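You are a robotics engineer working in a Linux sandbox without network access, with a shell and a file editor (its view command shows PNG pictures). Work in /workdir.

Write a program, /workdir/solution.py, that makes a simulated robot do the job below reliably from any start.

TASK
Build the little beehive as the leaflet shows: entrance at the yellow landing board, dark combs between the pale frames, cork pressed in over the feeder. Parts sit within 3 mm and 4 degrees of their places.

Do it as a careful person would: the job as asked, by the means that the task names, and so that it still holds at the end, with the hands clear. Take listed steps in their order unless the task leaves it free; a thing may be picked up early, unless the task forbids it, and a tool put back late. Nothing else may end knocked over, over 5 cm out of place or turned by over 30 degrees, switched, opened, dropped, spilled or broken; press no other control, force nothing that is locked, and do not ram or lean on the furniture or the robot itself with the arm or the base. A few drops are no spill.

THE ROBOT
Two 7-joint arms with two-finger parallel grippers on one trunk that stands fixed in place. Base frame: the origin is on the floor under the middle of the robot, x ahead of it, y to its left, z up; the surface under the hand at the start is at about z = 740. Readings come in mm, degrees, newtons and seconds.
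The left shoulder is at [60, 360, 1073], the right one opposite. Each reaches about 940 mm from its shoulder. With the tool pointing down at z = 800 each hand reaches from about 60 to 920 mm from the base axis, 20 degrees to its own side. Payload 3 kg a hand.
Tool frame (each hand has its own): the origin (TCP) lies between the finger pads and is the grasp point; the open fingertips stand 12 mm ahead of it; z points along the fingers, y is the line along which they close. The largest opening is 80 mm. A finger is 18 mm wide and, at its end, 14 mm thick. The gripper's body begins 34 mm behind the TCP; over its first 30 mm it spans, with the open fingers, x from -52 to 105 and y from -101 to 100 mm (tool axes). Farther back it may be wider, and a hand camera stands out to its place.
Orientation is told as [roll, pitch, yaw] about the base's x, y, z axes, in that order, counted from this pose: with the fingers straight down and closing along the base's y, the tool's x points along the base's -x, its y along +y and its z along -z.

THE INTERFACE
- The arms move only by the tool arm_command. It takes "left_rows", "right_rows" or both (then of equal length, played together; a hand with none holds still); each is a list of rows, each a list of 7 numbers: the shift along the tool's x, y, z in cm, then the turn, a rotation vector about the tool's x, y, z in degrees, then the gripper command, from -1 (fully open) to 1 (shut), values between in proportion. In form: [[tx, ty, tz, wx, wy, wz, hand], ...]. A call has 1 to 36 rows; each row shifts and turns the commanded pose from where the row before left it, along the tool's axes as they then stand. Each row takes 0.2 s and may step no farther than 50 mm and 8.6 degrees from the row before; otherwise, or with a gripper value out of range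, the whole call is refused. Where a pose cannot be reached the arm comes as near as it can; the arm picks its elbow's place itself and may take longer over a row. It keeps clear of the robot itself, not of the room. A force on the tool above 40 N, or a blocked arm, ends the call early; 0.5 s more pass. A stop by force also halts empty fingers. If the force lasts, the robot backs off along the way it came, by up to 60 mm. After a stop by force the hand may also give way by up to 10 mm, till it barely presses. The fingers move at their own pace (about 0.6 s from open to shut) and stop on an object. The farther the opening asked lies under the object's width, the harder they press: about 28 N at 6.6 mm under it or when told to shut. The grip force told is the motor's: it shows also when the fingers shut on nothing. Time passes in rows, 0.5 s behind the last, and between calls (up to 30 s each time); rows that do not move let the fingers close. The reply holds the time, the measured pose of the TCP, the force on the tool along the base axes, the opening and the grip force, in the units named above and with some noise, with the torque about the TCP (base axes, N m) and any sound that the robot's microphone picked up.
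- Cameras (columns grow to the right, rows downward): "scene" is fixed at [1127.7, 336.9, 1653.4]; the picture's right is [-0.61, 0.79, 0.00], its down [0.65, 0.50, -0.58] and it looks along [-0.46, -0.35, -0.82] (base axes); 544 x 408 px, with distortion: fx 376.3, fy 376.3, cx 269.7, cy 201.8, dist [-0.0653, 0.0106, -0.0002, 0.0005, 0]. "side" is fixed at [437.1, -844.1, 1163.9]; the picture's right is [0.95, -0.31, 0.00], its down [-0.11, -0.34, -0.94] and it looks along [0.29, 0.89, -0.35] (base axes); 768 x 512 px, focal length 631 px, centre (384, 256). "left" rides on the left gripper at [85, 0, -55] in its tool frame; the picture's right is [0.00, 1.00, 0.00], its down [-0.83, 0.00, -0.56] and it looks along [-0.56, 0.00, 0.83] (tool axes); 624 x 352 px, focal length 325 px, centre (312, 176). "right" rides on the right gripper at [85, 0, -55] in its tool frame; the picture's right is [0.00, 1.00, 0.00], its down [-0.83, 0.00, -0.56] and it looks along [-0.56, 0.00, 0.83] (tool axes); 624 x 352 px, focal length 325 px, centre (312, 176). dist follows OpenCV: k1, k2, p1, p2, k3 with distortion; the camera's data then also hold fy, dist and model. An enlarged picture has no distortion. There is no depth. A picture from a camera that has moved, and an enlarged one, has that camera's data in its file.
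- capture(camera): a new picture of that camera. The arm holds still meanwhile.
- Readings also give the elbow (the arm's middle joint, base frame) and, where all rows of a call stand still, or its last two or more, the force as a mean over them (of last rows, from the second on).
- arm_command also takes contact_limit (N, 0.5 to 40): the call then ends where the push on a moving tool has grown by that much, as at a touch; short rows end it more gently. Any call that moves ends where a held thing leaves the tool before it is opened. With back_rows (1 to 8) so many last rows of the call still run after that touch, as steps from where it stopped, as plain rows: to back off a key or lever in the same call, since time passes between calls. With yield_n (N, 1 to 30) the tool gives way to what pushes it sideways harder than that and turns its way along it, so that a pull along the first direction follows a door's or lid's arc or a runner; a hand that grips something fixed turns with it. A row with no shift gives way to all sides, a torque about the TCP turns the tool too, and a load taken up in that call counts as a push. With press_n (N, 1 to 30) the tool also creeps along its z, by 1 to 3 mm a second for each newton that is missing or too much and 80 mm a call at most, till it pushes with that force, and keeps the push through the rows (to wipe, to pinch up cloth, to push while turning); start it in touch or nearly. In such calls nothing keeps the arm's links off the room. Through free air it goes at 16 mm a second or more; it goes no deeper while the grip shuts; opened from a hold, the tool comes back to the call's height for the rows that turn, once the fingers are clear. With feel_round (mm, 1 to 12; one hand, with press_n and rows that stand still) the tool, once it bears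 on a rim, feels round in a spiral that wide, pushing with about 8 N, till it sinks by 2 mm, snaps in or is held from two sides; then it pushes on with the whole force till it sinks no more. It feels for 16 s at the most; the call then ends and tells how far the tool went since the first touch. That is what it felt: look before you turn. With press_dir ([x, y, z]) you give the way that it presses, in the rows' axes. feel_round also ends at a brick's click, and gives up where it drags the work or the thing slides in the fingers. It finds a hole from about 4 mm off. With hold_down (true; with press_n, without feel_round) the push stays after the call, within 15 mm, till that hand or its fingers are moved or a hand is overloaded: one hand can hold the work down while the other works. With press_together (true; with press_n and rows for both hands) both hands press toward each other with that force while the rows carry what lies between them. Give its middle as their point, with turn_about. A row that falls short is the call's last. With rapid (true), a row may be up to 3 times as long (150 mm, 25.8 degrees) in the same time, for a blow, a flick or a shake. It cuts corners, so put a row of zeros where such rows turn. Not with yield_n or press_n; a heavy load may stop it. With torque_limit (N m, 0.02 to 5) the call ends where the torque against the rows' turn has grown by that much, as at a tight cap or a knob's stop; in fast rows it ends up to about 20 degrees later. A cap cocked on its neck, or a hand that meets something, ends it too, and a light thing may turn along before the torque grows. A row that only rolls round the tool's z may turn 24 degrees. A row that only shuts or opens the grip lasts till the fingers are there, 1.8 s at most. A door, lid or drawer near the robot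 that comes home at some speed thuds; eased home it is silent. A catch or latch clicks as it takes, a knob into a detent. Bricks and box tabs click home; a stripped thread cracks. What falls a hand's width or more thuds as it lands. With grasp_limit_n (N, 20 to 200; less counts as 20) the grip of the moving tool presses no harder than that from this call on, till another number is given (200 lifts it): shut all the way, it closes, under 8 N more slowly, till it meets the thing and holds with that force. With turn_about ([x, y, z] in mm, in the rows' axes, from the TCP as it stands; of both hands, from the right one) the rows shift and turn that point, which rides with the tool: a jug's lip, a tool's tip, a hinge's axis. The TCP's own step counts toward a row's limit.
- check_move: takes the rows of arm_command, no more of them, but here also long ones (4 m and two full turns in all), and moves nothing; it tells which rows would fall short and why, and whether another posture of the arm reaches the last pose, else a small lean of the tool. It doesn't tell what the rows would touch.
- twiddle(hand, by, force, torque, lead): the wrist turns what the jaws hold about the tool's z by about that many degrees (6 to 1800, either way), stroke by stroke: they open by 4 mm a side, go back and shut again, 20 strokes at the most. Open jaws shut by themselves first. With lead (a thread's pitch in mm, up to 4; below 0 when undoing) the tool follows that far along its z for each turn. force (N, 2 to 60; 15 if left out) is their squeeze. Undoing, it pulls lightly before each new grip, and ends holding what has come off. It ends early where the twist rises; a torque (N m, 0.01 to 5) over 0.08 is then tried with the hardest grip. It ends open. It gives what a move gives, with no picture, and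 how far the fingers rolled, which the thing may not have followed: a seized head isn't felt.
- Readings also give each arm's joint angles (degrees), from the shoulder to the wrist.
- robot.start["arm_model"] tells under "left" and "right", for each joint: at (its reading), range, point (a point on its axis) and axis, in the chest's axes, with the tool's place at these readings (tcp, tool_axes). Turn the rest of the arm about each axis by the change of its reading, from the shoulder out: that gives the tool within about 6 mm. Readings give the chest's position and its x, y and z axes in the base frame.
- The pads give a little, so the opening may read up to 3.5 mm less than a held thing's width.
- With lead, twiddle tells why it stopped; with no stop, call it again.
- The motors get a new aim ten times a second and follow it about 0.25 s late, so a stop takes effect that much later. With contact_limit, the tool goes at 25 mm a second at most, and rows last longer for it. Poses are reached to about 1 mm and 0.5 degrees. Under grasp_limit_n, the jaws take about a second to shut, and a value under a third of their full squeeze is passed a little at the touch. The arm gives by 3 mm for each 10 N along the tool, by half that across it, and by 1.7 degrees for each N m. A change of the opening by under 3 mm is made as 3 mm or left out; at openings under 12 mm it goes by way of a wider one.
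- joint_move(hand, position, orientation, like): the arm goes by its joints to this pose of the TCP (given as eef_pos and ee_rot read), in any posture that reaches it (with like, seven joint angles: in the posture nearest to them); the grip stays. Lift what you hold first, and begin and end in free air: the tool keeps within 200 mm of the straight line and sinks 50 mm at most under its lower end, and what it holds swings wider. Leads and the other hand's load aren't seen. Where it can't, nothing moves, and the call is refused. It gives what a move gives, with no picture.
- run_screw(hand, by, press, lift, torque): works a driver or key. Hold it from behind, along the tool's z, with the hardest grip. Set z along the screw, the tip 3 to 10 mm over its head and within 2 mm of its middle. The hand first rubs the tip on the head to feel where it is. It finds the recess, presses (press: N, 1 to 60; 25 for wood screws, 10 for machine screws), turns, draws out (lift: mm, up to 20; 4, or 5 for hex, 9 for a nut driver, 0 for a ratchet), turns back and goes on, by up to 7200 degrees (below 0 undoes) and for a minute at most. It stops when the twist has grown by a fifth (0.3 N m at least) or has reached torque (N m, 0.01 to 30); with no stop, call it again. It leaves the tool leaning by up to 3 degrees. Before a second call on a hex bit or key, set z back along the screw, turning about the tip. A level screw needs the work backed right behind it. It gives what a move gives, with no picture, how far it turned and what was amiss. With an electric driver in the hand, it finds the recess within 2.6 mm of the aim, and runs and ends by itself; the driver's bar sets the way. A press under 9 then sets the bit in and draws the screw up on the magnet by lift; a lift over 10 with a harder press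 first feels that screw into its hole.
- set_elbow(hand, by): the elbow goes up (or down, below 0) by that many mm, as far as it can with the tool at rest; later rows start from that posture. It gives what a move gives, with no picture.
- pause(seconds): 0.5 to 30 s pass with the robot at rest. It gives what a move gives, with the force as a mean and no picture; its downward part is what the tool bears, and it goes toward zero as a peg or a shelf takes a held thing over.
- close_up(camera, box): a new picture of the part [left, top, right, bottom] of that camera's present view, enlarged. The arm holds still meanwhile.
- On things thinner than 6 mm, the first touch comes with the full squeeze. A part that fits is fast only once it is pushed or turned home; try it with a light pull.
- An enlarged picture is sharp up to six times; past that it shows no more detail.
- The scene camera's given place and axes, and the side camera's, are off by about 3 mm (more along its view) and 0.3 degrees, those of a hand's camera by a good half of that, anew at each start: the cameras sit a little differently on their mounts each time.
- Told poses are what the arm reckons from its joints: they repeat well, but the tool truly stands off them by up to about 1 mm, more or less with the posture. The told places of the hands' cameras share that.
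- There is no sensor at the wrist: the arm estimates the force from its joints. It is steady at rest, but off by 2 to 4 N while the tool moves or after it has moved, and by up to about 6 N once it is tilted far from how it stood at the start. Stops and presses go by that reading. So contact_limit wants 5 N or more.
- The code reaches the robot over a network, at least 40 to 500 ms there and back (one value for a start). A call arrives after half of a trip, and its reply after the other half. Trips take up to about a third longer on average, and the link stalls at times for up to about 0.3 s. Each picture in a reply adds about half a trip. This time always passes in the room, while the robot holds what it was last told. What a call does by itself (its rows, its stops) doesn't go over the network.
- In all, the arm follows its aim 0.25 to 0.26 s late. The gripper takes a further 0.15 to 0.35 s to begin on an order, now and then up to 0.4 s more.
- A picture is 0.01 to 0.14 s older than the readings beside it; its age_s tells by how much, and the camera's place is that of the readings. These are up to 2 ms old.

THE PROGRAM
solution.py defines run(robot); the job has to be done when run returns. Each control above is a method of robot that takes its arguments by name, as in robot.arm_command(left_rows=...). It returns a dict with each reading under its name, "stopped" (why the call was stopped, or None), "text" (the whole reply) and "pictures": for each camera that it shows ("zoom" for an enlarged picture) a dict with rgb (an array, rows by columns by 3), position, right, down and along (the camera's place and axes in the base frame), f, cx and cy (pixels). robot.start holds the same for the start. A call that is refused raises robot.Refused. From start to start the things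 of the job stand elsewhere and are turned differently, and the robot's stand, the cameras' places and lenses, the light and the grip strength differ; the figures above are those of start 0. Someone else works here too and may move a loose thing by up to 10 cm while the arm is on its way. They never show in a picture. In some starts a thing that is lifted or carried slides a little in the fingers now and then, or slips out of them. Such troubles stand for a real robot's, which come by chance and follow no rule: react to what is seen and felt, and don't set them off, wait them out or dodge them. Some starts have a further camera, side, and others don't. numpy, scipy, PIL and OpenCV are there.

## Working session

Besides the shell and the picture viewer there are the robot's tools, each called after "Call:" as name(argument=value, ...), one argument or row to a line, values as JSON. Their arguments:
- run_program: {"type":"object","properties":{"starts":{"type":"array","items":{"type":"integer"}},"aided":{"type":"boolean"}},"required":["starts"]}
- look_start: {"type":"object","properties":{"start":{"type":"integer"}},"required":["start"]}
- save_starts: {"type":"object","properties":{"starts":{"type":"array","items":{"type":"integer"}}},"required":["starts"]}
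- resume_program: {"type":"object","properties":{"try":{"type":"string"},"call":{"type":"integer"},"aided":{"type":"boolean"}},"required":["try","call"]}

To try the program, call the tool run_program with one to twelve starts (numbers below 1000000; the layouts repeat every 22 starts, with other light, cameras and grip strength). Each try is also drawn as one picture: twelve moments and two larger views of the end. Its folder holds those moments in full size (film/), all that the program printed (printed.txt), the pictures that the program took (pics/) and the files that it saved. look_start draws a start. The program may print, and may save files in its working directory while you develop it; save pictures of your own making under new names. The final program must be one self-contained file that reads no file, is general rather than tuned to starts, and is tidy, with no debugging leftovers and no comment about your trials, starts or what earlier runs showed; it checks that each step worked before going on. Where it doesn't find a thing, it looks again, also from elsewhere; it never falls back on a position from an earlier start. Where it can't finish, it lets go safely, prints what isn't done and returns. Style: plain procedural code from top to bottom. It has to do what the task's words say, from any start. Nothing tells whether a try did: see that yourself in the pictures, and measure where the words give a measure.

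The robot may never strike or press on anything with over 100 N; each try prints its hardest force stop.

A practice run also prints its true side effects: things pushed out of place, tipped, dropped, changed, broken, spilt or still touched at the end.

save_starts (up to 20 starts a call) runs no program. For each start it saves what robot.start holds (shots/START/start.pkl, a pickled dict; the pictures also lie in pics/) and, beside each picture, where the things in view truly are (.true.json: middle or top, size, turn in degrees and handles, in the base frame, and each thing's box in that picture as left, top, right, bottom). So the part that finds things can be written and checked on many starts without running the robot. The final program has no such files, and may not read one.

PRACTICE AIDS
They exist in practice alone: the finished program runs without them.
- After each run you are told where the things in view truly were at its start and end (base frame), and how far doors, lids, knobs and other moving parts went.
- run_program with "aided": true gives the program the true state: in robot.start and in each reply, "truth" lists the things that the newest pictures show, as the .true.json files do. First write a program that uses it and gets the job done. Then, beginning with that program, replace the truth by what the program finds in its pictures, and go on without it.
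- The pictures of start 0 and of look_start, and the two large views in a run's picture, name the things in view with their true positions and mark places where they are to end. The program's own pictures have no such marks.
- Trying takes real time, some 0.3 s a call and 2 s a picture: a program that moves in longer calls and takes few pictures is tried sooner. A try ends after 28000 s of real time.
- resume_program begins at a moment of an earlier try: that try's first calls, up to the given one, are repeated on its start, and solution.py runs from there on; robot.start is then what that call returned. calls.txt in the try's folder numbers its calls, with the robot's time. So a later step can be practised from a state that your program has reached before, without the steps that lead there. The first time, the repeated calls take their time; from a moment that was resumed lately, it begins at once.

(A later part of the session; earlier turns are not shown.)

View /workdir/runs/084_start133/film.png

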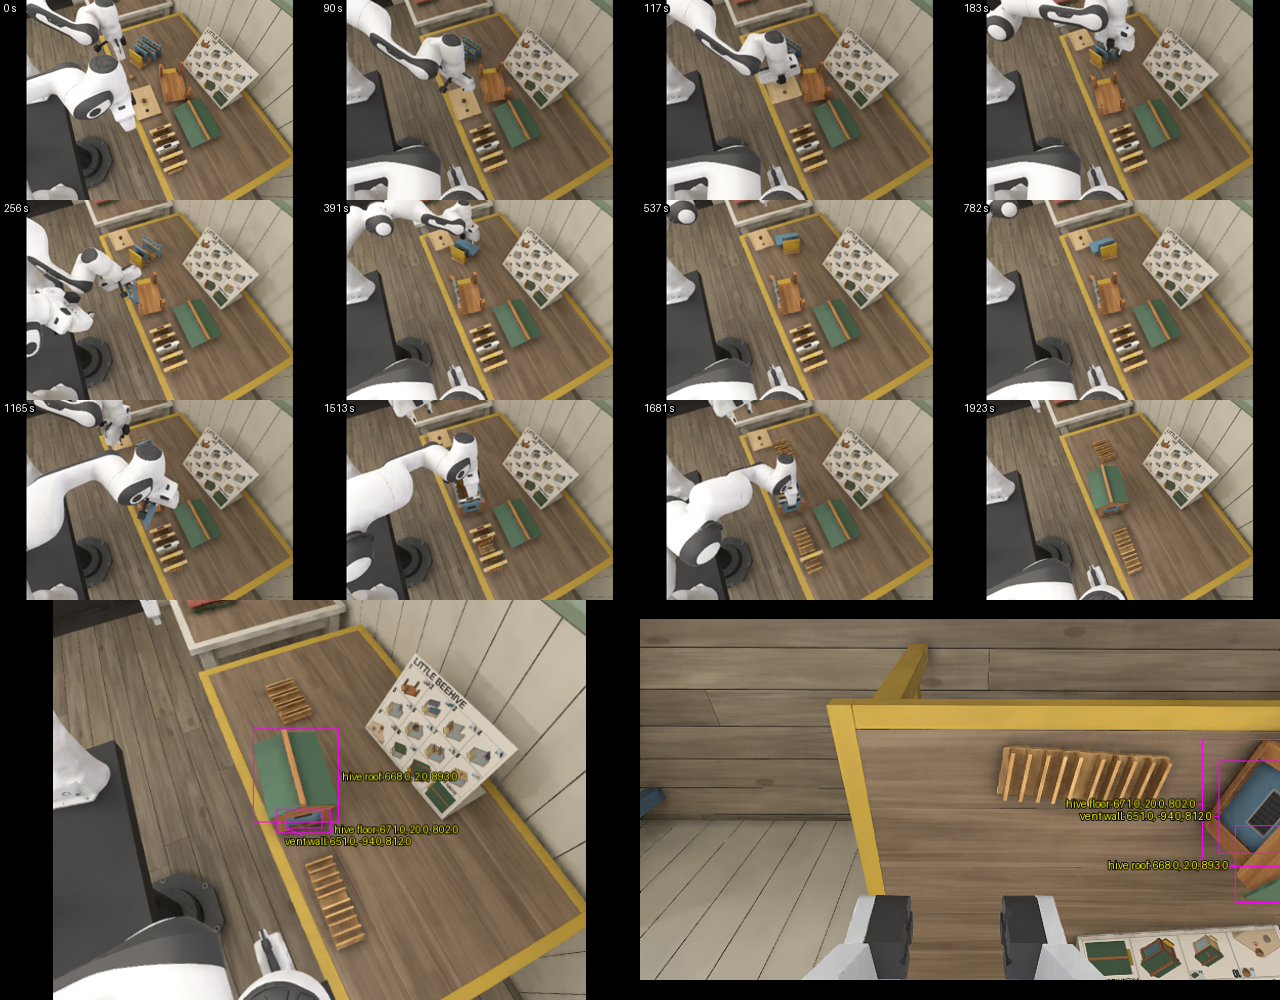

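```bash
cd /workdir && cat > ends084.txt <<'EOF'
122 670 27 -100 | 605 18 812 -100; 728 -3 812 80; 683 102 812 -10; 650 -87 812 -10; 661 -23 812 -10; 672 39 812 -10; 666 8 812 -10; 678 71 812 -9; 655 -55 812 -10; 667 8 876 -99; 666 8 893 -100; 656 -55 873 -112
123 672 26 -99 | 607 18 812 -99; 731 -3 812 81; 684 101 812 -9; 653 -88 812 -9; 680 70 812 -9; 669 8 812 -10; 674 39 812 -10; 663 -24 812 -9; 659 -57 812 -10; 668 7 876 -100; 668 7 893 -100; 658 -57 873 158
124 671 48 -100 | 606 40 812 -100; 730 19 812 80; 685 123 812 -10; 651 -66 812 -10; 679 92 812 171; 668 30 812 -10; 673 61 812 -10; 662 -2 812 -10; 656 -34 812 -10; 668 29 876 -100; 668 29 893 -100; 657 -34 873 -112
125 669 28 -100 | 604 20 812 -100; 727 -1 812 80; 682 104 812 -10; 650 -85 812 -10; 676 73 812 -10; 666 10 812 -10; 672 41 812 -10; 660 -22 812 -9; 655 -53 812 -10; 667 10 876 -100; 666 9 893 80; 657 -53 873 -104
126 670 25 -100 | 605 17 812 -100; 729 -4 812 80; 684 101 812 -10; 651 -88 812 -10; 678 70 812 -10; 667 6 812 -10; 673 38 812 -10; 662 -25 812 -10; 657 -56 812 -10; 667 7 876 -100; 666 7 893 -100; 657 -57 873 -99
127 663 0 -100 | 598 -7 812 -100; 721 -29 812 80; 676 76 812 -10; 643 -114 812 -10; 670 44 812 -10; 660 -18 812 -10; 666 13 812 -10; 653 -50 812 -10; 648 -81 812 -10; 660 -18 876 -100; 659 -19 893 -100; 649 -81 873 -109
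128 667 32 -100 | 602 25 812 -100; 725 3 812 80; 680 107 812 -10; 646 -81 812 -10; 675 76 812 170; 669 45 812 -10; 663 14 812 -11; 658 -18 812 -10; 652 -50 812 -10; 664 14 876 -101; 663 15 893 -100; 652 -49 873 -78
129 663 29 -99 | 599 21 812 -99; 722 0 812 81; 676 105 812 -9; 644 -85 812 -9; 671 73 812 -9; 661 10 812 -9; 666 42 812 -9; 655 -20 812 -10; 651 -52 812 -9; 659 11 876 -100; 660 11 893 -99; 649 -53 873 -130
130 689 19 -100 | 624 10 812 -100; 748 -11 812 80; 702 94 812 -10; 670 -95 812 -10; 697 63 812 -10; 686 -1 812 -10; 691 32 812 -10; 680 -32 812 -9; 675 -63 812 -9; 686 0 876 -99; 685 0 893 -100; 675 -63 873 -114
131 694 27 -99 | 630 19 812 -99; 753 -2 812 81; 707 103 812 -9; 675 -87 812 -9; 703 72 812 170; 697 40 812 -9; 691 9 812 -10; 686 -23 812 -10; 680 -55 812 -10; 691 9 876 -100; 691 8 893 -100; 681 -54 873 -107
132 669 -9 -100 | 604 -17 812 -100; 728 -38 812 80; 682 67 812 -10; 650 -123 812 -10; 677 36 812 -10; 666 -27 812 -10; 671 4 812 -10; 661 -58 812 -9; 655 -91 812 -10; 667 -27 876 -99; 665 -28 893 -99; 656 -90 873 -95
133 671 20 -100 | 606 12 812 -100; 729 -10 812 80; 685 95 812 -10; 651 -94 812 -10; 663 -31 812 -10; 668 1 812 -10; 673 33 812 -10; 679 65 812 -10; 657 -62 812 -10; 668 1 876 -100; 668 2 893 -100; 656 -62 873 -104
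EOF
cat chk.py; python3 chk.py ends084.txt; md5sum solution.py final_084.py; wc -l solution.py
```

```text
import sys, numpy as np
names = "long long entrance vent pale comb comb pale feeder cover roof cork".split()
seats = {"long": [(0, 62.5, 812), (0, -62.5, 812)], "entrance": [(-96, 0, 812)], "vent": [(96, 0, 812)], "pale": [(32, 0, 812), (-64, 0, 812)],
         "comb": [(0, 0, 812), (-32, 0, 812)], "feeder": [(64, 0, 812)], "cover": [(0, 0, 876)], "roof": [(0, 0, 893)], "cork": [(64, 0, 873)]}
for line in open(sys.argv[1]):
    head, rest = line.split("|")
    s, fx, fy, fa = map(float, head.split())
    c, n = np.cos(np.radians(fa)), np.sin(np.radians(fa))
    o = np.array([fx + 19 * c, fy + 19 * n])
    worst, turn, used = (0, ""), 0, set()
    for name, p in zip(names, rest.split(";")):
        x, y, z, a = map(float, p.split())
        d = np.array([x, y]) - o
        l = np.array([c * d[0] + n * d[1], -n * d[0] + c * d[1], z])
        k = min(seats[name], key=lambda q: np.linalg.norm(l - q))
        used.add((name, k))
        worst = max(worst, (round(np.linalg.norm(l - k), 1), name))
        if name != "cork":
            turn = max(turn, abs((a - fa + 45) % 90 - 45))
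    print(int(s), "worst offset", worst, "worst turn", turn, "distinct seats", len(used))
122 worst offset (np.float64(1.2), 'long') worst turn 1.0 distinct seats 12
123 worst offset (np.float64(1.4), 'cork') worst turn 1.0 distinct seats 12
124 worst offset (np.float64(1.0), 'entrance') worst turn 1.0 distinct seats 12
125 worst offset (np.float64(2.5), 'cork') worst turn 1.0 distinct seats 12
126 worst offset (np.float64(1.6), 'feeder') worst turn 0 distinct seats 12
127 worst offset (np.float64(1.2), 'pale') worst turn 0 distinct seats 12
128 worst offset (np.float64(1.8), 'roof') worst turn 1.0 distinct seats 12
129 worst offset (np.float64(1.4), 'pale') worst turn 1.0 distinct seats 12
130 worst offset (np.float64(1.3), 'comb') worst turn 1.0 distinct seats 12
131 worst offset (np.float64(2.0), 'pale') worst turn 1.0 distinct seats 12
132 worst offset (np.float64(1.6), 'cork') worst turn 1.0 distinct seats 12
133 worst offset (np.float64(1.2), 'pale') worst turn 0 distinct seats 12
e88445f37a1f7a8cf864f2e07ae20e3b  solution.py
e88445f37a1f7a8cf864f2e07ae20e3b  final_084.py
2330 solution.py
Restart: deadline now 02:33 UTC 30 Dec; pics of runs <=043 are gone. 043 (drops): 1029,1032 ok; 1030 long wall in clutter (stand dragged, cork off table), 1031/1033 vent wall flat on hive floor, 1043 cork
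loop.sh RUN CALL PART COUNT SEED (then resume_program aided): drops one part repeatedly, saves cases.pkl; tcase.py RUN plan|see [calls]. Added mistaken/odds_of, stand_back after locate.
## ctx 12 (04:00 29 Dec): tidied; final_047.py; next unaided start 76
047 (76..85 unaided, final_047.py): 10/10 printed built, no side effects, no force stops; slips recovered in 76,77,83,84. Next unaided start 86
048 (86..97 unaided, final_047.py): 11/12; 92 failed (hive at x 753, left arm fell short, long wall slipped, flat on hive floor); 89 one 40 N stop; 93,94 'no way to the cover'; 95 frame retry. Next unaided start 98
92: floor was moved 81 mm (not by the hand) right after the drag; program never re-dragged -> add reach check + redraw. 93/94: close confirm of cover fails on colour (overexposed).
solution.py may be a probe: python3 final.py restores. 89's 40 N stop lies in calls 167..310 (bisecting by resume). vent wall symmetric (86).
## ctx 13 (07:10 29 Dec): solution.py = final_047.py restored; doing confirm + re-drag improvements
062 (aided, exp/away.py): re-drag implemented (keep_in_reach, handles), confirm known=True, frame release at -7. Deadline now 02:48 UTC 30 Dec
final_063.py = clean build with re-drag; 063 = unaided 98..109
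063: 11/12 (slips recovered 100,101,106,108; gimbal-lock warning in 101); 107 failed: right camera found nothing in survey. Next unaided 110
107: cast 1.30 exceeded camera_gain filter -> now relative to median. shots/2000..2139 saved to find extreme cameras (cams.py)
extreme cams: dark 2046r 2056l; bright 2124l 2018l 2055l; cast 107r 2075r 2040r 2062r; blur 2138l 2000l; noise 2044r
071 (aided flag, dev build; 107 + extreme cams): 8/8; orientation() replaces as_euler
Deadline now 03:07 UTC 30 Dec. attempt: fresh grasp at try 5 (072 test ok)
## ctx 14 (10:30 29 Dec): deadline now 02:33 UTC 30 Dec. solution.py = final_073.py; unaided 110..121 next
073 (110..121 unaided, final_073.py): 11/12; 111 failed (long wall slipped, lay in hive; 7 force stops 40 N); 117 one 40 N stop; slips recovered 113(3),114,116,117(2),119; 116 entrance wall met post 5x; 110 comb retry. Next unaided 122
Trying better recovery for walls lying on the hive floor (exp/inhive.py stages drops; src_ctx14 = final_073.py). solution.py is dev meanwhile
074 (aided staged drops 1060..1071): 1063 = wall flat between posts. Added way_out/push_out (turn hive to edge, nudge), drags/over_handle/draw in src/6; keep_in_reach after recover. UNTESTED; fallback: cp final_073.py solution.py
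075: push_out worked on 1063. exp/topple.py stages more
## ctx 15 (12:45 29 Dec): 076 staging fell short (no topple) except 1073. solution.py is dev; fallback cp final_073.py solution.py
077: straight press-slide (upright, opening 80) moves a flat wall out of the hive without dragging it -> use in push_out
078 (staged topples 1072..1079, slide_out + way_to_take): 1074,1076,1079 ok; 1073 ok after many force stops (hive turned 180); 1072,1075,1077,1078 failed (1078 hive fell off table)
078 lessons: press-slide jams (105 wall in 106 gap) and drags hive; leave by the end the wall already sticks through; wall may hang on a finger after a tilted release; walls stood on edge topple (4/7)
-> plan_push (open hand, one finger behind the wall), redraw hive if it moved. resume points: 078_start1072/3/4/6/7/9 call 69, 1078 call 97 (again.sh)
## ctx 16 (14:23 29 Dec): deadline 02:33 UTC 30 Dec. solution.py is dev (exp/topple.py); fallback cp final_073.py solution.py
```

```bash
cd /workdir && for d in runs/084_start*; do echo "== $d"; ls $d | tr '\n' ' '; echo; cat $d/printed.txt | tail -15; done
```

```text
== runs/084_start122
calls.txt film film.png pics printed.txt solution.py 
Setback: the roof slipped out of the fingers
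The hive is built.
== runs/084_start123
calls.txt film film.png pics printed.txt solution.py 
Setback: the feeder slipped out of the fingers
Setback: the pale frame 1 slipped out of the fingers
Setback: the left arm did not get where it was sent
Setback: the cork slipped out of the fingers
The hive is built.
== runs/084_start124
calls.txt film film.png pics printed.txt solution.py 
The hive is built.
== runs/084_start125
calls.txt film film.png pics printed.txt solution.py 
Setback: the roof slipped out of the fingers
Setback: the roof slipped out of the fingers
The hive is built.
== runs/084_start126
calls.txt film film.png pics printed.txt solution.py 
The hive is built.
== runs/084_start127
calls.txt film film.png pics printed.txt solution.py 
The hive is built.
== runs/084_start128
calls.txt film film.png pics printed.txt solution.py 
The hive is built.
== runs/084_start129
calls.txt film film.png pics printed.txt solution.py 
The hive is built.
== runs/084_start130
calls.txt film film.png pics printed.txt solution.py 
Setback: the cover slipped out of the fingers
Setback: the cover slipped out of the fingers
The hive is built.
== runs/084_start131
calls.txt film film.png pics printed.txt solution.py 
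Setback: the long wall 2 slipped out of the fingers
Setback: the pale frame 2 slipped out of the fingers
Setback: the fingers missed the pale frame 2
Setback: the fingers missed the pale frame 2
The hive is built.
== runs/084_start132
calls.txt film film.png pics printed.txt solution.py 
The hive is built.
== runs/084_start133
calls.txt film film.png pics printed.txt solution.py 
Setback: the long wall 2 slipped out of the fingers
The hive is built.
```

```bash
cd /workdir
cmp solution.py runs/084_start133/solution.py && echo "same file as run 084"
python3 -c "import ast;ast.parse(open('solution.py').read());print('parses')"
grep -nE '^(import|from) ' solution.py
echo "-- file access / aids / trial remarks:"; grep -nEi 'open\(|truth|pickle|np\.load|imread|imwrite|trace|debug|todo|start [0-9]|run [0-9]|trial|earlier run' solution.py
echo "-- prints:"; grep -n 'print(' solution.py
echo "-- run():"; sed -n '/^def run(/,$p' solution.py
for s in 131 133; do echo "== $s"; grep -ciE 'stop' runs/084_start$s/calls.txt; tail -2 runs/084_start$s/calls.txt | cut -c1-200; done
```

```text
same file as run 084
parses
7:import cv2
8:import numpy as np
9:from numpy.linalg import inv, norm
10:from scipy.spatial.transform import Rotation
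-- file access / aids / trial remarks:
-- prints:
1713:                print(f"Setback: {setback}")
1978:            print(f"Setback: {setback}")
2002:            print(f"Setback: {setback}")
2274:        print("The cork has had the hardest push, but was not heard to snap in.")
2322:        print(f"Stopped: {trouble}")
2328:            print(f"The {side} arm is not back: {trouble}")
2330:    print("Not fitted: " + ", ".join(undone) if undone else "The hive is built.")
-- run():
def run(robot):
    for side in SIGN:
        hands[side] = {"mount": np.zeros(6), "gain": np.ones(3), "calibrated": False, "grip": -1.0, "holds": None, "failed": [],
                       "arm": arm_of(robot.start, side)}
    note(robot.start)
    for hand in hands.values():
        hand["aim"] = hand["tool"]
    try:
        build(robot)
    except (GiveUp, Setback, robot.Refused) as trouble:
        print(f"Stopped: {trouble}")
    for side in SIGN:
        try:
            put_away(robot, side)
            stand_back(robot, side)
        except (GiveUp, Setback, robot.Refused) as trouble:
            print(f"The {side} arm is not back: {trouble}")
    undone = [name for name in PARTS if name not in built]
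    print("Not fitted: " + ", ".join(undone) if undone else "The hive is built.")
== 131
0
508 1294.3 s arm_command
509 1298.9 s arm_command
== 133
0
614 1917.7 s arm_command
615 1922.5 s arm_command
```

View /workdir/runs/084_start131/film.png

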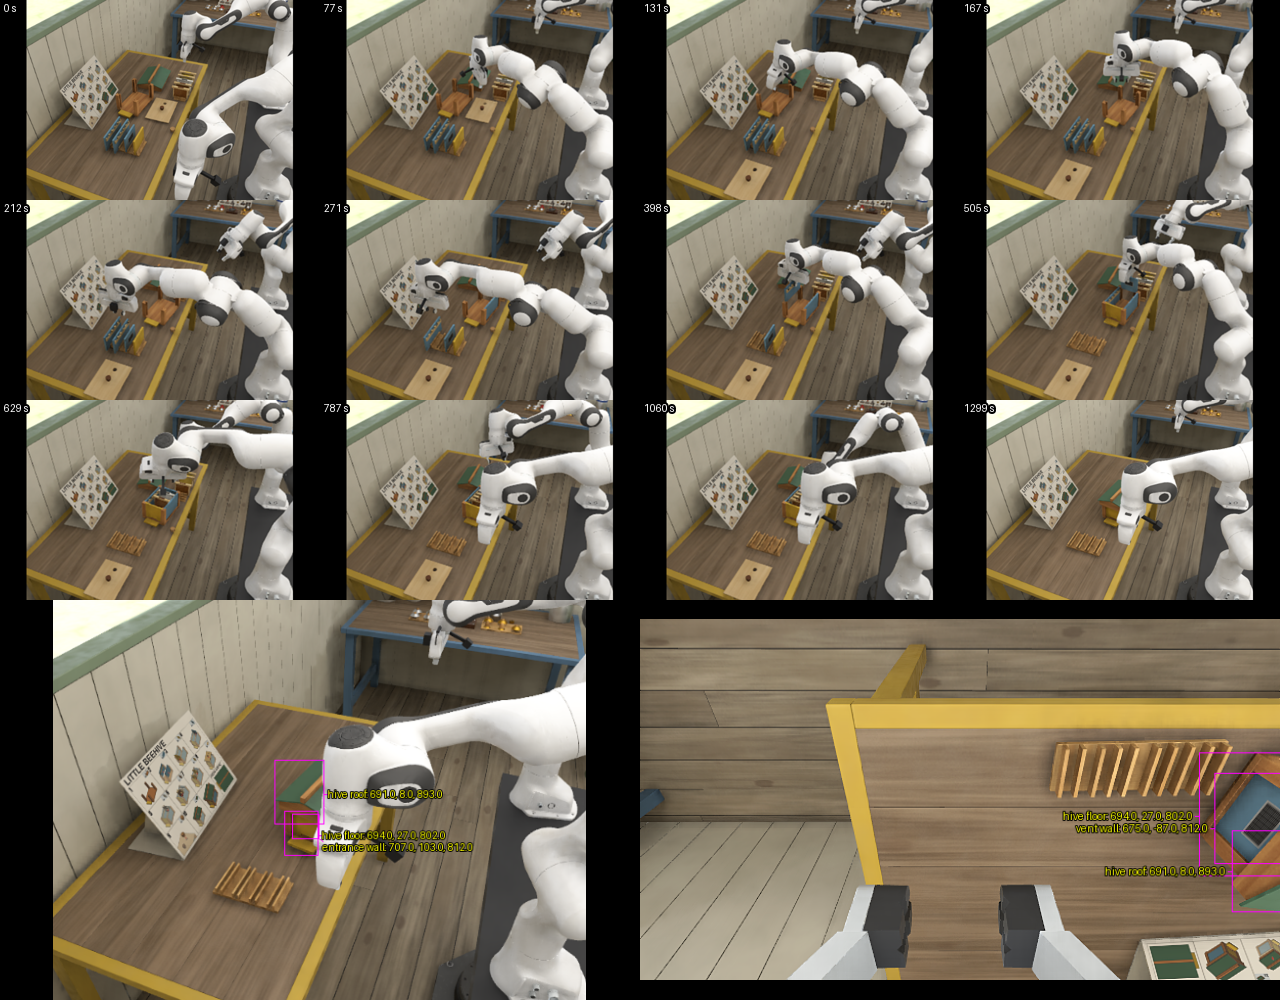

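View /workdir/runs/084_start133/film.png

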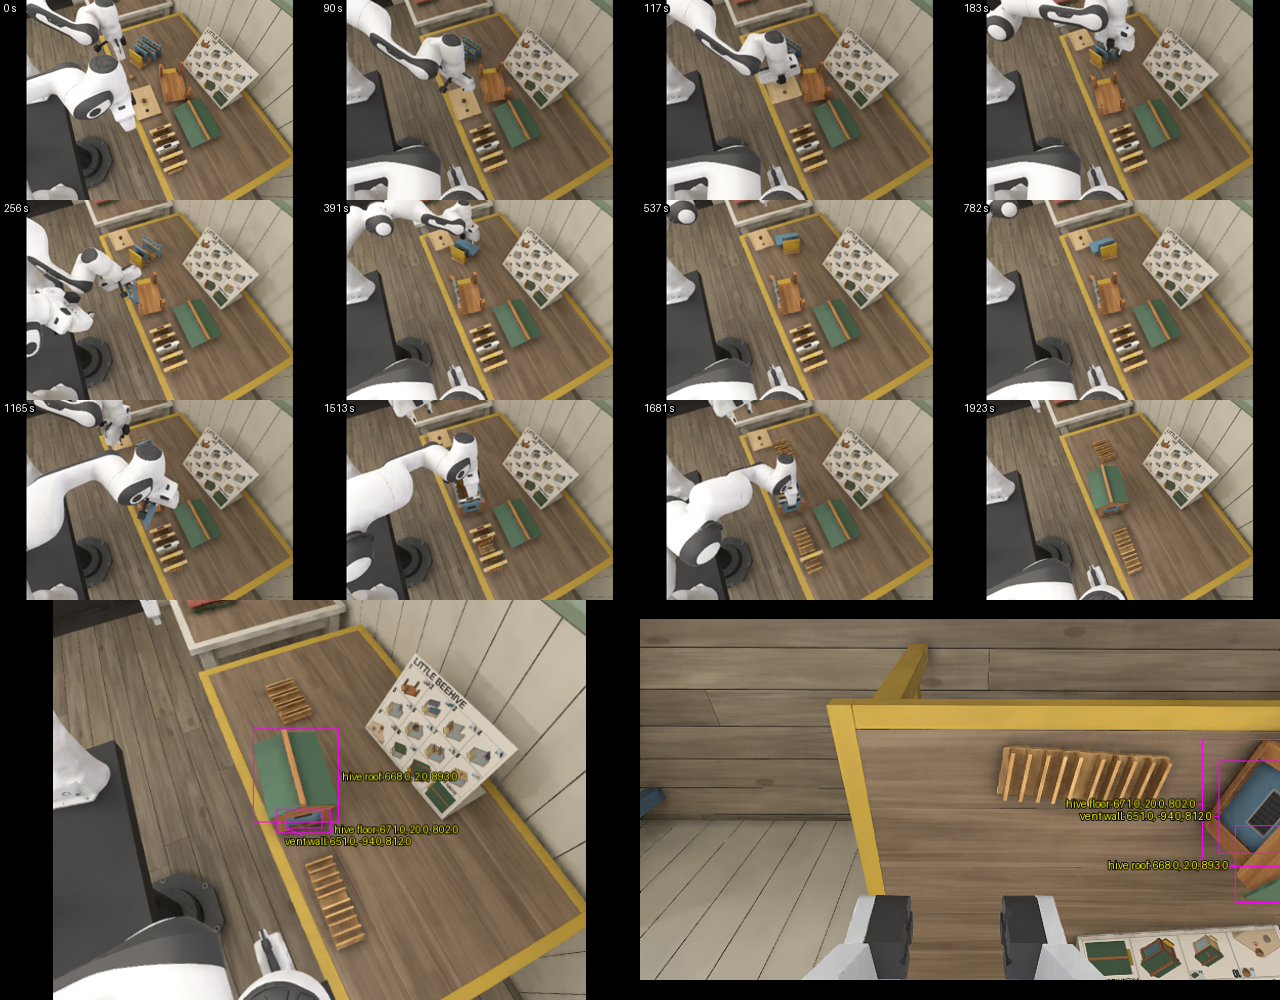

